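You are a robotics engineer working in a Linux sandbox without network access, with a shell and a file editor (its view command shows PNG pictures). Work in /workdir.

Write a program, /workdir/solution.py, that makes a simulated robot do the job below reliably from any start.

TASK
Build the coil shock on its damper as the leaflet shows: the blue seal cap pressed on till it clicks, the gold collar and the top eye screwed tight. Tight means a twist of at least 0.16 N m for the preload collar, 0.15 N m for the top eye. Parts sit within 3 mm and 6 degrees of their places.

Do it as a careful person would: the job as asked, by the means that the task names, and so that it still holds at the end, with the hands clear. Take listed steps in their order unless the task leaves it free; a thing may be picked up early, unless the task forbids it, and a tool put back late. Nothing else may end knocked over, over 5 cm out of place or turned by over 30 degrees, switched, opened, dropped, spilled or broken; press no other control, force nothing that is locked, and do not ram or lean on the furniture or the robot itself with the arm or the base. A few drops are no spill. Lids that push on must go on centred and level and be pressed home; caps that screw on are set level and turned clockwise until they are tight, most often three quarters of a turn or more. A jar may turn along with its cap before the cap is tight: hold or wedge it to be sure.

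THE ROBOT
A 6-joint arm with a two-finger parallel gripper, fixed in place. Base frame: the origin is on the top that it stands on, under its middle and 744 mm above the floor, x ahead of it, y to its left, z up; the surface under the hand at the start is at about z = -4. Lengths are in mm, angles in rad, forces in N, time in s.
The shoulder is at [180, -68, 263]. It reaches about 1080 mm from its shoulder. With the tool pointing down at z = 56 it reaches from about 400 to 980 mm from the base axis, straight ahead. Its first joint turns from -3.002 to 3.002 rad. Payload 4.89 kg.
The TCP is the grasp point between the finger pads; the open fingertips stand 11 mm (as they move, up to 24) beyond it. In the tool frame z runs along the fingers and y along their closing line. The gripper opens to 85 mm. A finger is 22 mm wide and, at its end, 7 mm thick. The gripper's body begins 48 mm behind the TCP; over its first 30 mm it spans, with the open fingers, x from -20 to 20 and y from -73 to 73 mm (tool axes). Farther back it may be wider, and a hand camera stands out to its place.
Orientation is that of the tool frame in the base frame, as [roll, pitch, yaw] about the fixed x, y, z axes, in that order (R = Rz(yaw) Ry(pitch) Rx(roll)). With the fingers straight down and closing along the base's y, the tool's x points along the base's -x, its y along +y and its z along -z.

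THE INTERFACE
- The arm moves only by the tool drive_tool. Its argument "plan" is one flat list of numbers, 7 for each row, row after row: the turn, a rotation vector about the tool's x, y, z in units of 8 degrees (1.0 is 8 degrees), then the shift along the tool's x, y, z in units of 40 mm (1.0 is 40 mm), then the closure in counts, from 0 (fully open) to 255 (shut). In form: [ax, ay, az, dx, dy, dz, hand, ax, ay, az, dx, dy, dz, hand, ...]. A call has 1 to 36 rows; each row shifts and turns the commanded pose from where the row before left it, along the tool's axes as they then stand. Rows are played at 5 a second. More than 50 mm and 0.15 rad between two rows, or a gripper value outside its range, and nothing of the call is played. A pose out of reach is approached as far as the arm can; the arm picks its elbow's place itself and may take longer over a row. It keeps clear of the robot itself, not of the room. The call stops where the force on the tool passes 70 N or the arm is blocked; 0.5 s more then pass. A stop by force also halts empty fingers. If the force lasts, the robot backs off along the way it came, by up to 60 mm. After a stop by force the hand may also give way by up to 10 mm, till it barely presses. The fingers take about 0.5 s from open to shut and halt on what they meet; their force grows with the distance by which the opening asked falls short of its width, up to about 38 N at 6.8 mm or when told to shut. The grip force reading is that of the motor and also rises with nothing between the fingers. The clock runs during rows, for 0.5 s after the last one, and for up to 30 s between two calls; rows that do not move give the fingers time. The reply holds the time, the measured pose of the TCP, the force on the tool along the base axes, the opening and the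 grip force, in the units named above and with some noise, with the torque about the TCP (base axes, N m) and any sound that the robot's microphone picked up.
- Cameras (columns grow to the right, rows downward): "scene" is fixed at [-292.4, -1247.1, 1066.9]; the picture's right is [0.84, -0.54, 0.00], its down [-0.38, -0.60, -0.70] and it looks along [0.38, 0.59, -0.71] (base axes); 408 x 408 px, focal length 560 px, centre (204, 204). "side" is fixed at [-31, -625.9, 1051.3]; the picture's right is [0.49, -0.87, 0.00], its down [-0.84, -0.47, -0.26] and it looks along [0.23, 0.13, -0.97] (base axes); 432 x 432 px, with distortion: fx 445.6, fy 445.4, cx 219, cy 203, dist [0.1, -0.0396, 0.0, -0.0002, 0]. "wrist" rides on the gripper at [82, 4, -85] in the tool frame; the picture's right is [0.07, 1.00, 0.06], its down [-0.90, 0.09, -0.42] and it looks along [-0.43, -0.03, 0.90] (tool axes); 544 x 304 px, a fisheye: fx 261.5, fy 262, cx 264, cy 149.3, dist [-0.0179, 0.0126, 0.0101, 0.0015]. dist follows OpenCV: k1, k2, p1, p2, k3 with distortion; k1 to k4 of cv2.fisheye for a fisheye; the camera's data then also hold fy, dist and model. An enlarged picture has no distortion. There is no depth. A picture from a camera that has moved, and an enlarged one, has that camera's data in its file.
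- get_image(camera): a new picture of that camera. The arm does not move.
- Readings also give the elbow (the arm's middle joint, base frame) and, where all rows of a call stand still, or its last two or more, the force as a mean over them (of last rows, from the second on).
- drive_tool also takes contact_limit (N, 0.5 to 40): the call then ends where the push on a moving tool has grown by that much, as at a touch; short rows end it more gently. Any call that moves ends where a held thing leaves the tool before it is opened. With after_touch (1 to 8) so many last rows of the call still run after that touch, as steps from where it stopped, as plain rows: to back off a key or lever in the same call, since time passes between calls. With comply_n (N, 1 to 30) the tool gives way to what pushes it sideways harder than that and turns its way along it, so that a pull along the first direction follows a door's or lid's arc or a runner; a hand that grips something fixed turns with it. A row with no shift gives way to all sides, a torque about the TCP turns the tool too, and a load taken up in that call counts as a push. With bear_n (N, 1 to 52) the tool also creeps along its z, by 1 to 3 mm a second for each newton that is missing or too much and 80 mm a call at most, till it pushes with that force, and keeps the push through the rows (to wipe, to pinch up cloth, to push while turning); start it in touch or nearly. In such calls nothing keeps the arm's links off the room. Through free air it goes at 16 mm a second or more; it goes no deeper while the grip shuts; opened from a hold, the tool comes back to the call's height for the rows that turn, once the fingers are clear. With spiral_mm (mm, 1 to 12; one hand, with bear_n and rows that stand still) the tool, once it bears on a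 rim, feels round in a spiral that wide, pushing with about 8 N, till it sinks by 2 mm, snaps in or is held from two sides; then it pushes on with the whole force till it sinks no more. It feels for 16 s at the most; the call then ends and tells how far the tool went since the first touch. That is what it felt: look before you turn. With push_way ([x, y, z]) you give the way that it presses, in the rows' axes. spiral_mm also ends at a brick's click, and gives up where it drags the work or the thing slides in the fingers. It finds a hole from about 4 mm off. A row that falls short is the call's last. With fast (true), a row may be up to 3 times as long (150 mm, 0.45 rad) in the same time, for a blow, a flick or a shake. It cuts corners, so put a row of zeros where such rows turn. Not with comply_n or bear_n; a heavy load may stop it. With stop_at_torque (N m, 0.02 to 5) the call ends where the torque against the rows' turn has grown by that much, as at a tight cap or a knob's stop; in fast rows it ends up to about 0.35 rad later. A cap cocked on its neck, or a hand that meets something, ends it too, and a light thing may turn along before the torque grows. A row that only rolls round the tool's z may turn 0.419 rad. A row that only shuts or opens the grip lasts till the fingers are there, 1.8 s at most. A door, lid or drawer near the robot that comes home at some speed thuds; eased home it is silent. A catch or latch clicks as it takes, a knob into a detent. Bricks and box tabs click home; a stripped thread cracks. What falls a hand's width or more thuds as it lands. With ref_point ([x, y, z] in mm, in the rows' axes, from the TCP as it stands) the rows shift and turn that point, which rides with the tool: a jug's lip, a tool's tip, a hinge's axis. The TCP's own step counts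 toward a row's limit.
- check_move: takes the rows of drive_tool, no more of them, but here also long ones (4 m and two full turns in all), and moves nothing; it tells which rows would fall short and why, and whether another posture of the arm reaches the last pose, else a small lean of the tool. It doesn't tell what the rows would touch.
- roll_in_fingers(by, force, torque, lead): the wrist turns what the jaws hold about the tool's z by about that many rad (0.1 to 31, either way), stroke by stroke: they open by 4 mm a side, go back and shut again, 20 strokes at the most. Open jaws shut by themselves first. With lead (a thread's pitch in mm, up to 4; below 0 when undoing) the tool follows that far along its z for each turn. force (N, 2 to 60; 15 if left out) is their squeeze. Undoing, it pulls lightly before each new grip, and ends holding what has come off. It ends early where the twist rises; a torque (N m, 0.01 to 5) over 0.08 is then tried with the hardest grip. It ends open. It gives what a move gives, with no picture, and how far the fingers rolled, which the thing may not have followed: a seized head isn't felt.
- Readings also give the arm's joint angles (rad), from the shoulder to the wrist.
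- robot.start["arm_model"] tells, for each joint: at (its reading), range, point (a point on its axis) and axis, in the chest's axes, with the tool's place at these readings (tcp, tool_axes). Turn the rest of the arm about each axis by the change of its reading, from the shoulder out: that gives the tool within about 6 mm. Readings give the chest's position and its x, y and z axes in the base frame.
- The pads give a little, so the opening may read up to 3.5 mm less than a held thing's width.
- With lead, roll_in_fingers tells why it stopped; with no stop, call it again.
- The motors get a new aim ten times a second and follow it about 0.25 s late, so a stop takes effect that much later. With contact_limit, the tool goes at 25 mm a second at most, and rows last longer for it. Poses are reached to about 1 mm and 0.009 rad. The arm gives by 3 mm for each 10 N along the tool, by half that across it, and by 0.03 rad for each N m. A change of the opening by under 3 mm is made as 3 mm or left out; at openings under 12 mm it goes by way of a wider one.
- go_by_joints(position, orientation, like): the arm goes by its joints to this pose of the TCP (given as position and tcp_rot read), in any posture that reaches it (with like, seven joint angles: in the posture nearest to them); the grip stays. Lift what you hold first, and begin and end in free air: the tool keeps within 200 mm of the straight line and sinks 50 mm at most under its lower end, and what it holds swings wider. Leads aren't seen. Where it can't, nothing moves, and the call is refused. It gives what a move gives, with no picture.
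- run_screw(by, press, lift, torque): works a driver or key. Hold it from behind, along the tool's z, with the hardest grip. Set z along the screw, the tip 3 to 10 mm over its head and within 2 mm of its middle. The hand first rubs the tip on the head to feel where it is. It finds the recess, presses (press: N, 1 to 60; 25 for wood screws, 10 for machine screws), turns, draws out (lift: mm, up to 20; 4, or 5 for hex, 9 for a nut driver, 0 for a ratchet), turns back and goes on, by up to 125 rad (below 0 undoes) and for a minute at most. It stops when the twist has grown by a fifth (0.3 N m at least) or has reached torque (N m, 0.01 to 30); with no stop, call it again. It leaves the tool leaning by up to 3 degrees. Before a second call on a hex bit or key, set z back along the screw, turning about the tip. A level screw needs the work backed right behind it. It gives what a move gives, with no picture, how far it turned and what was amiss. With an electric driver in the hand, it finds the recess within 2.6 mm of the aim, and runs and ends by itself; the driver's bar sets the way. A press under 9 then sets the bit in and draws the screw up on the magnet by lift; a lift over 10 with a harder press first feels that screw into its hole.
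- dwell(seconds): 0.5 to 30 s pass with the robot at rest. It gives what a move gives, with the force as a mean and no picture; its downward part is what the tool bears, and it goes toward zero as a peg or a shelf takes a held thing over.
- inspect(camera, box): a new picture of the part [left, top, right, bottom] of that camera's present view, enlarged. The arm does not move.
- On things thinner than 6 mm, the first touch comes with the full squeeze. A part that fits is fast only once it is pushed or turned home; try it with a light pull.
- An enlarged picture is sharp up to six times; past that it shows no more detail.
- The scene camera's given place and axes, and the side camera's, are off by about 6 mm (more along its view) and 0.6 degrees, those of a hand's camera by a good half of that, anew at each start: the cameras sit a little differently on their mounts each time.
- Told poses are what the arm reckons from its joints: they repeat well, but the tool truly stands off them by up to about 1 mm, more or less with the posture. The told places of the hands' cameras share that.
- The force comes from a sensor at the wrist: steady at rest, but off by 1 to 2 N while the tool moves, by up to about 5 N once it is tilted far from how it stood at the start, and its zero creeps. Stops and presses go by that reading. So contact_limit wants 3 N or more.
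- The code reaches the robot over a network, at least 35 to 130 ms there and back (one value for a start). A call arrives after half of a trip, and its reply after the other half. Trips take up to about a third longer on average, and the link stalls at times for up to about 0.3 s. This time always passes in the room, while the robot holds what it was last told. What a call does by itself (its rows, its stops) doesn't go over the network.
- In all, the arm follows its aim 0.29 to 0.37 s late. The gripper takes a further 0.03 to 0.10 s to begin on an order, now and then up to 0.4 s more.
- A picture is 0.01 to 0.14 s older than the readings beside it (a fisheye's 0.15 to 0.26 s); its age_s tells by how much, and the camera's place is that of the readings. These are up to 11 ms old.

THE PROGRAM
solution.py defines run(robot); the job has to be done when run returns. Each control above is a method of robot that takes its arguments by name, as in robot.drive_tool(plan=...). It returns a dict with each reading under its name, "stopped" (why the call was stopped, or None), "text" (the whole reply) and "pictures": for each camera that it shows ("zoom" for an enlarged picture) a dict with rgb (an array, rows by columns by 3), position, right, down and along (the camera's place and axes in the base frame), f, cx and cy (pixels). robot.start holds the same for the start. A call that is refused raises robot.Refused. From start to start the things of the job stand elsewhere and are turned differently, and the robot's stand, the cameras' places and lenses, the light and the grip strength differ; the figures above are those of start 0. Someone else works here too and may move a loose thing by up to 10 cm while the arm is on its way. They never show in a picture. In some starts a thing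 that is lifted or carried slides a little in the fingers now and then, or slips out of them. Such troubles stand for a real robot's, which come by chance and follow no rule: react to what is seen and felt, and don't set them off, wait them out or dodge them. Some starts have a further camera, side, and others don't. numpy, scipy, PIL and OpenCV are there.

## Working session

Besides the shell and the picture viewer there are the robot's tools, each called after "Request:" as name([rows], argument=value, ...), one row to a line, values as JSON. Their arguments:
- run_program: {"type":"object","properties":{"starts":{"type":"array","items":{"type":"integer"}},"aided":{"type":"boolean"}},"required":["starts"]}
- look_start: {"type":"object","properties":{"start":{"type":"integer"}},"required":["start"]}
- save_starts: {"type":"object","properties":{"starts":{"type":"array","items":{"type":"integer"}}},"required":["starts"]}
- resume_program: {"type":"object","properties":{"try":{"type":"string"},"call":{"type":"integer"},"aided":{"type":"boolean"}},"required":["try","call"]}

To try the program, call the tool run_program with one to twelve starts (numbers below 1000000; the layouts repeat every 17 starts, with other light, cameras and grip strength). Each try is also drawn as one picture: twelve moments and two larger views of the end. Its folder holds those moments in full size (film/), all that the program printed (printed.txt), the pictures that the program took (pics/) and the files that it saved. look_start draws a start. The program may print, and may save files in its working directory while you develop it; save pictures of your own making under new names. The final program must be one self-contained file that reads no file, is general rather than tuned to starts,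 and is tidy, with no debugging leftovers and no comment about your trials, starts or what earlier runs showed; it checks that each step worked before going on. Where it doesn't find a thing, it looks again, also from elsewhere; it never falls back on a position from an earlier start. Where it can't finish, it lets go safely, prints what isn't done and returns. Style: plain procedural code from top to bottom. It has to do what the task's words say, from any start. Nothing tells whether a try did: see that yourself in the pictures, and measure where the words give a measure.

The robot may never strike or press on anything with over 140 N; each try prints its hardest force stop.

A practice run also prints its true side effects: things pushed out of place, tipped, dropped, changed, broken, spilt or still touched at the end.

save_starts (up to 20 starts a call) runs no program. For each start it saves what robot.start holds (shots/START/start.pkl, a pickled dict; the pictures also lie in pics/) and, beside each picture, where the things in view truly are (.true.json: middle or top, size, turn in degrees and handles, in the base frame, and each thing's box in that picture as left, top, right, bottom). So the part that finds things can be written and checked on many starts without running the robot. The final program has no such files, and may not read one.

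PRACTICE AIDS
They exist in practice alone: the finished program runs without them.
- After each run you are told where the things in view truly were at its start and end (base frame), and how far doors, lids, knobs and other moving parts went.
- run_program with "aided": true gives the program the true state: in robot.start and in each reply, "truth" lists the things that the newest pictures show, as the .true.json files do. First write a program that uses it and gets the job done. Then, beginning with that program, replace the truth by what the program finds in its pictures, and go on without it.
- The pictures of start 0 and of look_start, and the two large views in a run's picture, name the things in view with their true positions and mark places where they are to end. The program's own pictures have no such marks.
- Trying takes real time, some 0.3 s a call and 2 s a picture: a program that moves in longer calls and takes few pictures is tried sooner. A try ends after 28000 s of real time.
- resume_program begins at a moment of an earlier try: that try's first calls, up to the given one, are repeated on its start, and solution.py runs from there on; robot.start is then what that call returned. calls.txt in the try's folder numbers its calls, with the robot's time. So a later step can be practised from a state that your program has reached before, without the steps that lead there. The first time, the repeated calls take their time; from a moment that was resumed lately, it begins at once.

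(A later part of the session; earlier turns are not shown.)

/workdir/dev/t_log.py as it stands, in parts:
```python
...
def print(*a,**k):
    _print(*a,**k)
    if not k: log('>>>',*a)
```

Request:
run_program(starts=[204,205,206,207,208,209,210,211,212,213,214,215], aided=false)

```text
start 204: the program ran to its end; ended at 1678 s after 1212 calls; force stops 0; side effects: none; picture: runs/046_start204/film.png
truly, at the start (base frame, mm): shock damper middle [215.0, -451.0, 89.0], turned 175.0 degrees; thrust washer middle [354.0, -357.0, 17.0], turned -104.0 degrees; spring seat middle [311.0, -749.0, 17.0], turned -48.0 degrees; bump washer middle [145.0, -740.0, 17.0], turned 99.0 degrees; bump stop middle [396.0, -422.0, 9.0], turned 38.0 degrees; dust sleeve middle [303.0, -620.0, 36.0], turned 52.0 degrees; coil spring middle [292.0, -231.0, 45.0], turned -177.0 degrees; spring retainer middle [300.0, -347.0, 9.0], turned -177.0 degrees; rebound ring middle [219.0, -275.0, 9.0], turned -123.0 degrees; preload collar middle [248.0, -620.0, 10.0], turned 1.0 degrees; seal cap middle [109.0, -730.0, 10.0], turned -2.0 degrees; top eye middle [166.0, -622.0, 14.0], turned 29.0 degrees; spring board middle [281.0, -298.0, 8.0], turned -98.0 degrees; shock leaflet middle [567.0, -488.0, 129.0], turned -102.0 degrees; wiping cloth middle [322.0, -6.0, 16.0], its own corners [[355.0, 18.0, -3.0], [390.0, -60.0, -3.0], [243.0, -59.0, -3.0], [290.0, 121.0, -3.0]], 29% lying open
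truly, at the end (base frame, mm): shock damper middle [216.0, -451.0, 89.0], turned 174.0 degrees; thrust washer middle [216.0, -451.0, 75.0], turned -112.0 degrees; spring seat middle [216.0, -451.0, 81.0], turned 20.0 degrees; bump washer middle [216.0, -451.0, 111.0], turned 45.0 degrees; bump stop middle [216.0, -451.0, 121.0], turned -123.0 degrees; dust sleeve middle [216.0, -451.0, 116.0], turned 42.0 degrees; coil spring middle [217.0, -451.0, 120.0], turned 154.0 degrees; spring retainer middle [216.0, -451.0, 160.0], turned 143.0 degrees; rebound ring middle [216.0, -451.0, 169.0], turned -146.0 degrees; preload collar middle [216.0, -451.0, 69.0], turned -81.0 degrees; seal cap middle [216.0, -451.0, 105.0], turned -59.0 degrees; top eye middle [216.0, -451.0, 191.0], turned 110.0 degrees; collar board middle [233.0, -696.0, 8.0], turned -93.0 degrees; shock leaflet middle [567.0, -488.0, 129.0], turned -102.0 degrees; spring board middle [281.0, -298.0, 8.0], turned -98.0 degrees
The coil shock is built.

start 205: the program ran to its end; ended at 1688 s after 1153 calls; force stops 0; side effects: none; picture: runs/046_start205/film.png
truly, at the start (base frame, mm): shock damper middle [250.0, -472.0, 83.0], turned 80.0 degrees; thrust washer middle [392.0, -318.0, 15.0], turned -90.0 degrees; spring seat middle [346.0, -745.0, 14.0], turned -80.0 degrees; bump washer middle [189.0, -754.0, 15.0], turned -100.0 degrees; bump stop middle [211.0, -213.0, 10.0], turned -108.0 degrees; dust sleeve middle [408.0, -682.0, 22.0], turned 2.0 degrees; coil spring middle [414.0, -187.0, 41.0], turned 17.0 degrees; spring retainer middle [305.0, -281.0, 5.0], turned 120.0 degrees; rebound ring middle [300.0, -631.0, 5.0], turned -97.0 degrees; preload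 collar middle [187.0, -706.0, 6.0], turned -45.0 degrees; seal cap middle [277.0, -166.0, 6.0], turned -18.0 degrees; top eye middle [315.0, -693.0, 10.0], turned -110.0 degrees; collar board middle [268.0, -701.0, 4.0], turned -87.0 degrees; spring board middle [321.0, -263.0, 4.0], turned -96.0 degrees
truly, at the end (base frame, mm): shock damper middle [250.0, -472.0, 83.0], turned 80.0 degrees; thrust washer middle [251.0, -472.0, 70.0], turned -100.0 degrees; spring seat middle [250.0, -472.0, 75.0], turned 176.0 degrees; bump washer middle [250.0, -472.0, 106.0], turned -142.0 degrees; bump stop middle [250.0, -472.0, 115.0], turned -119.0 degrees; dust sleeve middle [250.0, -472.0, 110.0], turned 1.0 degrees; coil spring middle [250.0, -472.0, 114.0], turned -23.0 degrees; spring retainer middle [251.0, -472.0, 154.0], turned 98.0 degrees; rebound ring middle [251.0, -472.0, 163.0], turned -99.0 degrees; preload collar middle [250.0, -472.0, 64.0], turned -44.0 degrees; seal cap middle [250.0, -472.0, 100.0], turned -30.0 degrees; top eye middle [250.0, -472.0, 185.0], turned 2.0 degrees; collar board middle [268.0, -701.0, 4.0], turned -87.0 degrees; spring board middle [321.0, -263.0, 4.0], turned -96.0 degrees
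Trouble: the spring seat left the fingers.
The coil shock is built.

start 206: the program ran to its end; ended at 1608 s after 1103 calls; force stops 0; side effects: none; picture: runs/046_start206/film.png
truly, at the start (base frame, mm): shock damper middle [414.0, -389.0, 93.0], turned -99.0 degrees; thrust washer middle [483.0, -185.0, 24.0], turned 103.0 degrees; spring seat middle [396.0, -255.0, 14.0], turned 141.0 degrees; bump washer middle [385.0, -650.0, 24.0], turned 67.0 degrees; bump stop middle [495.0, -232.0, 19.0], turned -177.0 degrees; dust sleeve middle [555.0, -557.0, 40.0], turned 161.0 degrees; coil spring middle [477.0, -73.0, 50.0], turned 132.0 degrees; spring retainer middle [432.0, -594.0, 14.0], turned -31.0 degrees; rebound ring middle [414.0, -702.0, 14.0], turned 93.0 degrees; preload collar middle [546.0, -660.0, 24.0], turned 17.0 degrees; seal cap middle [312.0, -188.0, 15.0], turned -66.0 degrees; top eye middle [388.0, -544.0, 19.0], turned -122.0 degrees; spring board middle [393.0, -154.0, 13.0], turned -75.0 degrees; wiping cloth middle [310.0, 127.0, 20.0], its own corners [[332.0, 162.0, 1.0], [394.0, 102.0, 1.0], [257.0, 48.0, 1.0], [234.0, 233.0, 1.0]], 29% lying open; shock leaflet middle [717.0, -272.0, 133.0], turned -77.0 degrees
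truly, at the end (base frame, mm): shock damper middle [413.0, -389.0, 93.0], turned -99.0 degrees; thrust washer middle [413.0, -390.0, 79.0], turned 98.0 degrees; spring seat middle [413.0, -389.0, 84.0], turned 105.0 degrees; bump washer middle [413.0, -389.0, 115.0], turned 22.0 degrees; bump stop middle [413.0, -389.0, 125.0], turned -162.0 degrees; dust sleeve middle [413.0, -389.0, 120.0], turned 155.0 degrees; coil spring middle [413.0, -389.0, 123.0], turned 100.0 degrees; spring retainer middle [413.0, -389.0, 164.0], turned -30.0 degrees; rebound ring middle [413.0, -389.0, 173.0], turned 136.0 degrees; preload collar middle [413.0, -389.0, 73.0], turned -52.0 degrees; seal cap middle [413.0, -389.0, 109.0], turned -82.0 degrees; top eye middle [413.0, -389.0, 195.0], turned -36.0 degrees; collar board middle [472.0, -602.0, 13.0], turned -94.0 degrees; shock leaflet middle [717.0, -272.0, 133.0], turned -77.0 degrees; spring board middle [392.0, -152.0, 13.0], turned -75.0 degrees
Trouble: the thrust washer sat fast on its peg.
The coil shock is built.

start 207: the program ran to its end; ended at 1523 s after 1051 calls; force stops 0; side effects: none; picture: runs/046_start207/film.png
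truly, at the start (base frame, mm): shock damper middle [170.0, 501.0, 89.0], turned 13.0 degrees; thrust washer middle [88.0, 345.0, 17.0], turned 94.0 degrees; spring seat middle [1.0, 753.0, 17.0], turned -51.0 degrees; bump washer middle [168.0, 759.0, 17.0], turned -83.0 degrees; bump stop middle [146.0, 375.0, 13.0], turned -131.0 degrees; dust sleeve middle [58.0, 781.0, 35.0], turned 126.0 degrees; coil spring middle [267.0, 229.0, 45.0], turned 53.0 degrees; spring retainer middle [36.0, 343.0, 6.0], turned -41.0 degrees; rebound ring middle [189.0, 618.0, 9.0], turned 168.0 degrees; preload collar middle [182.0, 694.0, 10.0], turned 117.0 degrees; seal cap middle [282.0, 372.0, 9.0], turned 70.0 degrees; top eye middle [68.0, 674.0, 13.0], turned 160.0 degrees
truly, at the end (base frame, mm): shock damper middle [170.0, 501.0, 89.0], turned 13.0 degrees; thrust washer middle [170.0, 501.0, 75.0], turned 144.0 degrees; spring seat middle [170.0, 501.0, 80.0], turned -125.0 degrees; bump washer middle [170.0, 501.0, 111.0], turned -9.0 degrees; bump stop middle [170.0, 501.0, 121.0], turned -63.0 degrees; dust sleeve middle [170.0, 501.0, 116.0], turned 107.0 degrees; coil spring middle [170.0, 500.0, 120.0], turned 82.0 degrees; spring retainer middle [170.0, 501.0, 161.0], turned 21.0 degrees; rebound ring middle [170.0, 501.0, 170.0], turned 158.0 degrees; preload collar middle [170.0, 501.0, 69.0], turned -117.0 degrees; seal cap middle [170.0, 501.0, 105.0], turned 87.0 degrees; top eye middle [170.0, 501.0, 192.0], turned 59.0 degrees; collar board middle [83.0, 702.0, 7.0], turned 92.0 degrees; spring board middle [178.0, 308.0, 7.0], turned 101.0 degrees; shock leaflet middle [-160.0, 463.0, 128.0], turned 103.0 degrees
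The coil shock is built.

start 208: the program ran to its end; ended at 1706 s after 1152 calls; force stops 0; side effects: none; picture: runs/046_start208/film.png
truly, at the start (base frame, mm): shock damper middle [291.0, 554.0, 91.0], turned -151.0 degrees; thrust washer middle [160.0, 337.0, 13.0], turned 97.0 degrees; spring seat middle [120.0, 779.0, 14.0], turned -44.0 degrees; bump washer middle [264.0, 846.0, 14.0], turned -70.0 degrees; bump stop middle [221.0, 232.0, 11.0], turned -98.0 degrees; dust sleeve middle [109.0, 654.0, 25.0], turned 141.0 degrees; coil spring middle [307.0, 157.0, 36.0], turned 63.0 degrees; spring retainer middle [265.0, 361.0, 6.0], turned 120.0 degrees; rebound ring middle [210.0, 771.0, 6.0], turned 99.0 degrees; preload collar middle [213.0, 853.0, 7.0], turned 60.0 degrees; seal cap middle [360.0, 371.0, 3.0], turned 98.0 degrees; top eye middle [328.0, 752.0, 11.0], turned -96.0 degrees; spring board middle [234.0, 312.0, 5.0], turned 97.0 degrees; wiping cloth middle [287.0, 24.0, 13.0], its own corners [[260.0, -8.0, -6.0], [207.0, 60.0, -6.0], [351.0, 93.0, -6.0], [348.0, -92.0, -7.0]], 29% lying open
truly, at the end (base frame, mm): shock damper middle [295.0, 556.0, 91.0], turned -152.0 degrees; thrust washer middle [295.0, 556.0, 77.0], turned 38.0 degrees; spring seat middle [295.0, 556.0, 82.0], turned -19.0 degrees; bump washer middle [295.0, 556.0, 114.0], turned -179.0 degrees; bump stop middle [295.0, 555.0, 125.0], turned -90.0 degrees; dust sleeve middle [296.0, 555.0, 119.0], turned 125.0 degrees; coil spring middle [295.0, 555.0, 123.0], turned 74.0 degrees; spring retainer middle [295.0, 555.0, 166.0], turned 120.0 degrees; rebound ring middle [295.0, 556.0, 175.0], turned 84.0 degrees; preload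 collar middle [295.0, 556.0, 70.0], turned -8.0 degrees; seal cap middle [295.0, 556.0, 108.0], turned 100.0 degrees; top eye middle [295.0, 556.0, 199.0], turned -76.0 degrees; spring board middle [234.0, 312.0, 5.0], turned 97.0 degrees; shock leaflet middle [-48.0, 412.0, 126.0], turned 100.0 degrees; collar board middle [210.0, 769.0, 5.0], turned 116.0 degrees
Trouble: the seal cap is not where it was.
Trouble: the coil spring left the fingers.
The coil shock is built.

start 209: the program ran to its end; ended at 1750 s after 1233 calls; force stops 0; side effects: none; picture: runs/046_start209/film.png
truly, at the start (base frame, mm): shock damper middle [227.0, -552.0, 87.0], turned -124.0 degrees; thrust washer middle [344.0, -368.0, 17.0], turned 83.0 degrees; spring seat middle [92.0, -694.0, 8.0], turned 57.0 degrees; bump washer middle [82.0, -765.0, 17.0], turned 69.0 degrees; bump stop middle [198.0, -216.0, 12.0], turned 45.0 degrees; dust sleeve middle [279.0, -698.0, 34.0], turned -114.0 degrees; coil spring middle [208.0, -274.0, 44.0], turned 154.0 degrees; spring retainer middle [240.0, -822.0, 16.0], turned -26.0 degrees; rebound ring middle [84.0, -610.0, 3.0], turned -11.0 degrees; preload collar middle [361.0, -265.0, 9.0], turned 153.0 degrees; seal cap middle [385.0, -364.0, 8.0], turned -78.0 degrees; top eye middle [184.0, -835.0, 13.0], turned -150.0 degrees; collar board middle [180.0, -749.0, 6.0], turned -110.0 degrees; spring board middle [269.0, -311.0, 6.0], turned -96.0 degrees; shock leaflet middle [527.0, -515.0, 127.0], turned -106.0 degrees
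truly, at the end (base frame, mm): shock damper middle [228.0, -552.0, 87.0], turned -124.0 degrees; thrust washer middle [228.0, -553.0, 74.0], turned 160.0 degrees; spring seat middle [227.0, -553.0, 79.0], turned 27.0 degrees; bump washer middle [228.0, -552.0, 110.0], turned 141.0 degrees; bump stop middle [227.0, -552.0, 120.0], turned -50.0 degrees; dust sleeve middle [227.0, -553.0, 115.0], turned -115.0 degrees; coil spring middle [228.0, -552.0, 118.0], turned 143.0 degrees; spring retainer middle [228.0, -552.0, 159.0], turned 32.0 degrees; rebound ring middle [227.0, -552.0, 168.0], turned -27.0 degrees; preload collar middle [228.0, -552.0, 67.0], turned -26.0 degrees; seal cap middle [228.0, -552.0, 104.0], turned 20.0 degrees; top eye middle [228.0, -552.0, 191.0], turned 15.0 degrees; collar board middle [175.0, -749.0, 6.0], turned -108.0 degrees; shock leaflet middle [527.0, -515.0, 127.0], turned -106.0 degrees; spring board middle [269.0, -311.0, 6.0], turned -96.0 degrees
Trouble: the spring retainer sat fast on its peg.
Trouble: the spring retainer sat fast on its peg.
Trouble: the spring retainer sat fast on its peg.
Trouble: the spring retainer sat fast on its peg.
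The coil shock is built.

start 210: the program ran to its end; ended at 1514 s after 1089 calls; force stops 0; side effects: none; picture: runs/046_start210/film.png
truly, at the start (base frame, mm): shock damper middle [344.0, -452.0, 87.0], turned -114.0 degrees; thrust washer middle [402.0, -289.0, 15.0], turned 100.0 degrees; spring seat middle [463.0, -706.0, 14.0], turned -16.0 degrees; bump washer middle [305.0, -698.0, 15.0], turned 97.0 degrees; bump stop middle [257.0, -188.0, 11.0], turned 63.0 degrees; dust sleeve middle [401.0, -624.0, 33.0], turned -161.0 degrees; coil spring middle [365.0, -169.0, 43.0], turned -15.0 degrees; spring retainer middle [447.0, -311.0, 6.0], turned -171.0 degrees; rebound ring middle [338.0, -620.0, 6.0], turned -121.0 degrees; preload collar middle [300.0, -652.0, 7.0], turned -5.0 degrees; seal cap middle [326.0, -246.0, 7.0], turned -55.0 degrees; top eye middle [527.0, -637.0, 6.0], turned 100.0 degrees
truly, at the end (base frame, mm): shock damper middle [345.0, -453.0, 87.0], turned -115.0 degrees; thrust washer middle [345.0, -453.0, 73.0], turned 86.0 degrees; spring seat middle [345.0, -453.0, 79.0], turned -95.0 degrees; bump washer middle [345.0, -453.0, 110.0], turned 161.0 degrees; bump stop middle [345.0, -453.0, 120.0], turned 89.0 degrees; dust sleeve middle [345.0, -453.0, 114.0], turned -161.0 degrees; coil spring middle [345.0, -453.0, 118.0], turned -45.0 degrees; spring retainer middle [345.0, -453.0, 159.0], turned 162.0 degrees; rebound ring middle [345.0, -453.0, 168.0], turned -114.0 degrees; preload collar middle [345.0, -453.0, 67.0], turned -57.0 degrees; seal cap middle [345.0, -453.0, 104.0], turned -81.0 degrees; top eye middle [345.0, -453.0, 191.0], turned -3.0 degrees; collar board middle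 [389.0, -654.0, 5.0], turned -93.0 degrees; spring board middle [317.0, -258.0, 5.0], turned -78.0 degrees; shock leaflet middle [631.0, -331.0, 126.0], turned -75.0 degrees
The coil shock is built.

start 211: the program ran to its end; ended at 1665 s after 1163 calls; force stops 0; side effects: none; picture: runs/046_start211/film.png
truly, at the start (base frame, mm): shock damper middle [327.0, -380.0, 87.0], turned -125.0 degrees; thrust washer middle [449.0, -213.0, 14.0], turned -89.0 degrees; spring seat middle [474.0, -118.0, 4.0], turned -11.0 degrees; bump washer middle [375.0, -667.0, 14.0], turned 109.0 degrees; bump stop middle [319.0, -227.0, 9.0], turned -96.0 degrees; dust sleeve middle [334.0, -529.0, 32.0], turned -20.0 degrees; coil spring middle [342.0, -117.0, 42.0], turned -148.0 degrees; spring retainer middle [519.0, -600.0, 13.0], turned -105.0 degrees; rebound ring middle [396.0, -212.0, 4.0], turned -59.0 degrees; preload collar middle [474.0, -653.0, 6.0], turned 114.0 degrees; seal cap middle [343.0, -640.0, 5.0], turned -11.0 degrees; top eye middle [413.0, -582.0, 10.0], turned 72.0 degrees; collar board middle [427.0, -585.0, 3.0], turned -65.0 degrees
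truly, at the end (base frame, mm): shock damper middle [327.0, -380.0, 87.0], turned -125.0 degrees; thrust washer middle [327.0, -381.0, 73.0], turned -102.0 degrees; spring seat middle [326.0, -380.0, 79.0], turned 52.0 degrees; bump washer middle [327.0, -380.0, 111.0], turned 59.0 degrees; bump stop middle [327.0, -381.0, 121.0], turned -149.0 degrees; dust sleeve middle [327.0, -381.0, 116.0], turned -11.0 degrees; coil spring middle [327.0, -380.0, 120.0], turned -176.0 degrees; spring retainer middle [327.0, -381.0, 162.0], turned -103.0 degrees; rebound ring middle [327.0, -381.0, 172.0], turned -83.0 degrees; preload collar middle [327.0, -380.0, 67.0], turned -132.0 degrees; seal cap middle [327.0, -380.0, 105.0], turned -31.0 degrees; top eye middle [327.0, -380.0, 195.0], turned -27.0 degrees; collar board middle [429.0, -586.0, 3.0], turned -65.0 degrees; spring board middle [369.0, -165.0, 3.0], turned -87.0 degrees
Trouble: the spring retainer sat fast on its peg.
Trouble: the spring retainer sat fast on its peg.
The coil shock is built.

start 212: the program ran to its end; ended at 1675 s after 1150 calls; force stops 0; side effects: none; picture: runs/046_start212/film.png
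truly, at the start (base frame, mm): shock damper middle [253.0, -465.0, 92.0], turned 122.0 degrees; thrust washer middle [363.0, -325.0, 21.0], turned 69.0 degrees; spring seat middle [393.0, -740.0, 20.0], turned 124.0 degrees; bump washer middle [241.0, -723.0, 21.0], turned 107.0 degrees; bump stop middle [346.0, -237.0, 17.0], turned -72.0 degrees; dust sleeve middle [336.0, -786.0, 39.0], turned 14.0 degrees; coil spring middle [486.0, -165.0, 22.0], turned 100.0 degrees; spring retainer middle [197.0, -246.0, 12.0], turned -156.0 degrees; rebound ring middle [369.0, -783.0, 12.0], turned -50.0 degrees; preload collar middle [255.0, -583.0, 13.0], turned -31.0 degrees; seal cap middle [368.0, -182.0, 13.0], turned -67.0 degrees; top eye middle [345.0, -600.0, 17.0], turned 53.0 degrees; collar board middle [326.0, -678.0, 11.0], turned -97.0 degrees; shock leaflet middle [586.0, -433.0, 131.0], turned -90.0 degrees; spring board middle [296.0, -264.0, 11.0], turned -96.0 degrees
truly, at the end (base frame, mm): shock damper middle [254.0, -465.0, 92.0], turned 122.0 degrees; thrust washer middle [253.0, -465.0, 79.0], turned 67.0 degrees; spring seat middle [254.0, -465.0, 84.0], turned 4.0 degrees; bump washer middle [254.0, -465.0, 115.0], turned -179.0 degrees; bump stop middle [254.0, -465.0, 125.0], turned -89.0 degrees; dust sleeve middle [254.0, -465.0, 120.0], turned -41.0 degrees; coil spring middle [255.0, -465.0, 123.0], turned 28.0 degrees; spring retainer middle [254.0, -465.0, 164.0], turned 165.0 degrees; rebound ring middle [254.0, -466.0, 173.0], turned -15.0 degrees; preload collar middle [254.0, -465.0, 72.0], turned 130.0 degrees; seal cap middle [254.0, -465.0, 109.0], turned -28.0 degrees; top eye middle [254.0, -465.0, 196.0], turned 54.0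 degrees; collar board middle [326.0, -678.0, 11.0], turned -97.0 degrees; spring board middle [295.0, -262.0, 11.0], turned -95.0 degrees
Trouble: the thrust washer sat fast on its peg.
The coil shock is built.

start 213: the program ran to its end; ended at 1709 s after 1164 calls; force stops 0; side effects: none; picture: runs/046_start213/film.png
truly, at the start (base frame, mm): shock damper middle [232.0, -490.0, 99.0], turned 62.0 degrees; thrust washer middle [317.0, -339.0, 19.0], turned -108.0 degrees; spring seat middle [286.0, -288.0, 12.0], turned -141.0 degrees; bump washer middle [190.0, -761.0, 19.0], turned -63.0 degrees; bump stop middle [309.0, -235.0, 16.0], turned 127.0 degrees; dust sleeve middle [144.0, -609.0, 40.0], turned 87.0 degrees; coil spring middle [265.0, -202.0, 51.0], turned 41.0 degrees; spring retainer middle [269.0, -712.0, 12.0], turned 85.0 degrees; rebound ring middle [359.0, -814.0, 3.0], turned 44.0 degrees; preload collar middle [343.0, -725.0, 20.0], turned -139.0 degrees; seal cap middle [196.0, -316.0, 12.0], turned 124.0 degrees; top eye middle [203.0, -789.0, 17.0], turned 154.0 degrees; shock leaflet middle [533.0, -430.0, 131.0], turned -85.0 degrees; spring board middle [240.0, -287.0, 10.0], turned -89.0 degrees; wiping cloth middle [258.0, 11.0, 18.0], its own corners [[289.0, 39.0, -1.0], [332.0, -35.0, -1.0], [185.0, -50.0, -1.0], [213.0, 134.0, -1.0]], 29% lying open
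truly, at the end (base frame, mm): shock damper middle [233.0, -489.0, 99.0], turned 62.0 degrees; thrust washer middle [233.0, -490.0, 84.0], turned -135.0 degrees; spring seat middle [233.0, -490.0, 90.0], turned -145.0 degrees; bump washer middle [234.0, -489.0, 123.0], turned 87.0 degrees; bump stop middle [233.0, -489.0, 134.0], turned 100.0 degrees; dust sleeve middle [233.0, -490.0, 128.0], turned 107.0 degrees; coil spring middle [233.0, -490.0, 132.0], turned 8.0 degrees; spring retainer middle [233.0, -489.0, 176.0], turned 69.0 degrees; rebound ring middle [233.0, -489.0, 186.0], turned -53.0 degrees; preload collar middle [233.0, -489.0, 77.0], turned 121.0 degrees; seal cap middle [233.0, -489.0, 117.0], turned 164.0 degrees; top eye middle [233.0, -489.0, 210.0], turned -62.0 degrees; collar board middle [257.0, -690.0, 10.0], turned -77.0 degrees; spring board middle [240.0, -287.0, 10.0], turned -89.0 degrees; shock leaflet middle [533.0, -430.0, 131.0], turned -85.0 degrees
Trouble: the fingers met something beside the top eye.
The coil shock is built.

start 214: the program ran to its end; ended at 1429 s after 991 calls; force stops 0; side effects: none; picture: runs/046_start214/film.png
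truly, at the start (base frame, mm): shock damper middle [285.0, -289.0, 98.0], turned -63.0 degrees; thrust washer middle [424.0, -93.0, 21.0], turned 125.0 degrees; spring seat middle [234.0, -442.0, 13.0], turned 65.0 degrees; bump washer middle [221.0, -545.0, 21.0], turned -87.0 degrees; bump stop middle [233.0, -192.0, 17.0], turned 171.0 degrees; dust sleeve middle [322.0, -586.0, 41.0], turned 93.0 degrees; coil spring middle [423.0, -7.0, 51.0], turned 56.0 degrees; spring retainer middle [286.0, -20.0, 13.0], turned -149.0 degrees; rebound ring middle [191.0, -512.0, 13.0], turned 91.0 degrees; preload collar middle [396.0, -551.0, 22.0], turned 52.0 degrees; seal cap middle [367.0, 21.0, 13.0], turned 89.0 degrees; top eye middle [353.0, -431.0, 18.0], turned 91.0 degrees; collar board middle [313.0, -500.0, 11.0], turned -92.0 degrees
truly, at the end (base frame, mm): shock damper middle [285.0, -288.0, 98.0], turned -63.0 degrees; thrust washer middle [286.0, -288.0, 84.0], turned 134.0 degrees; spring seat middle [286.0, -288.0, 90.0], turned 96.0 degrees; bump washer middle [285.0, -288.0, 122.0], turned -36.0 degrees; bump stop middle [285.0, -288.0, 133.0], turned 65.0 degrees; dust sleeve middle [286.0, -288.0, 128.0], turned 110.0 degrees; coil spring middle [286.0, -288.0, 132.0], turned 9.0 degrees; spring retainer middle [285.0, -288.0, 175.0], turned 169.0 degrees; rebound ring middle [286.0, -288.0, 185.0], turned 69.0 degrees; preload collar middle [285.0, -288.0, 77.0], turned -157.0 degrees; seal cap middle [285.0, -288.0, 116.0], turned -29.0 degrees; top eye middle [285.0, -288.0, 209.0], turned 17.0 degrees; collar board middle [313.0, -500.0, 11.0], turned -92.0 degrees; spring board middle [328.0, -73.0, 11.0], turned -72.0 degrees; shock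 leaflet middle [618.0, -271.0, 131.0], turned -91.0 degrees
The coil shock is built.

start 215: the program ran to its end; ended at 1496 s after 1095 calls; force stops 0; side effects: none; picture: runs/046_start215/film.png
truly, at the start (base frame, mm): shock damper middle [395.0, -360.0, 93.0], turned 8.0 degrees; thrust washer middle [490.0, -164.0, 17.0], turned -96.0 degrees; spring seat middle [551.0, -595.0, 17.0], turned -145.0 degrees; bump washer middle [383.0, -634.0, 17.0], turned 122.0 degrees; bump stop middle [392.0, -139.0, 13.0], turned -17.0 degrees; dust sleeve middle [570.0, -507.0, 36.0], turned -122.0 degrees; coil spring middle [338.0, -196.0, 47.0], turned 28.0 degrees; spring retainer middle [398.0, -218.0, 9.0], turned -81.0 degrees; rebound ring middle [440.0, -594.0, 9.0], turned -148.0 degrees; preload collar middle [420.0, -540.0, 10.0], turned -27.0 degrees; seal cap middle [338.0, -81.0, 9.0], turned 21.0 degrees; top eye middle [495.0, -454.0, 9.0], turned 132.0 degrees; shock leaflet middle [701.0, -265.0, 127.0], turned -84.0 degrees; spring board middle [399.0, -133.0, 7.0], turned -80.0 degrees
truly, at the end (base frame, mm): shock damper middle [395.0, -361.0, 93.0], turned 7.0 degrees; thrust washer middle [395.0, -362.0, 79.0], turned -89.0 degrees; spring seat middle [395.0, -361.0, 84.0], turned -73.0 degrees; bump washer middle [395.0, -361.0, 117.0], turned -176.0 degrees; bump stop middle [395.0, -361.0, 127.0], turned -49.0 degrees; dust sleeve middle [395.0, -361.0, 122.0], turned -128.0 degrees; coil spring middle [395.0, -361.0, 126.0], turned 20.0 degrees; spring retainer middle [395.0, -361.0, 169.0], turned -97.0 degrees; rebound ring middle [395.0, -361.0, 178.0], turned -136.0 degrees; preload collar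 middle [395.0, -361.0, 72.0], turned 102.0 degrees; seal cap middle [395.0, -361.0, 110.0], turned -44.0 degrees; top eye middle [395.0, -361.0, 202.0], turned 165.0 degrees; collar board middle [459.0, -568.0, 7.0], turned -77.0 degrees; spring board middle [399.0, -133.0, 7.0], turned -80.0 degrees
The coil shock is built.
```

```bash
cd /workdir && wc -l solution.py && ls -la solution.py && ls -d runs/046* && python -c "import ast;ast.parse(open('solution.py').read());print('ok')" && grep -n "open(\|np.load\|imread\|imwrite\|pickle\|truth" solution.py | head
```

```text
1746 solution.py
-rw-r--r-- 1 agent agent 85424 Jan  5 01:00 solution.py
runs/046_start204
runs/046_start205
runs/046_start206
runs/046_start207
runs/046_start208
runs/046_start209
runs/046_start210
runs/046_start211
runs/046_start212
runs/046_start213
runs/046_start214
runs/046_start215
ok
```

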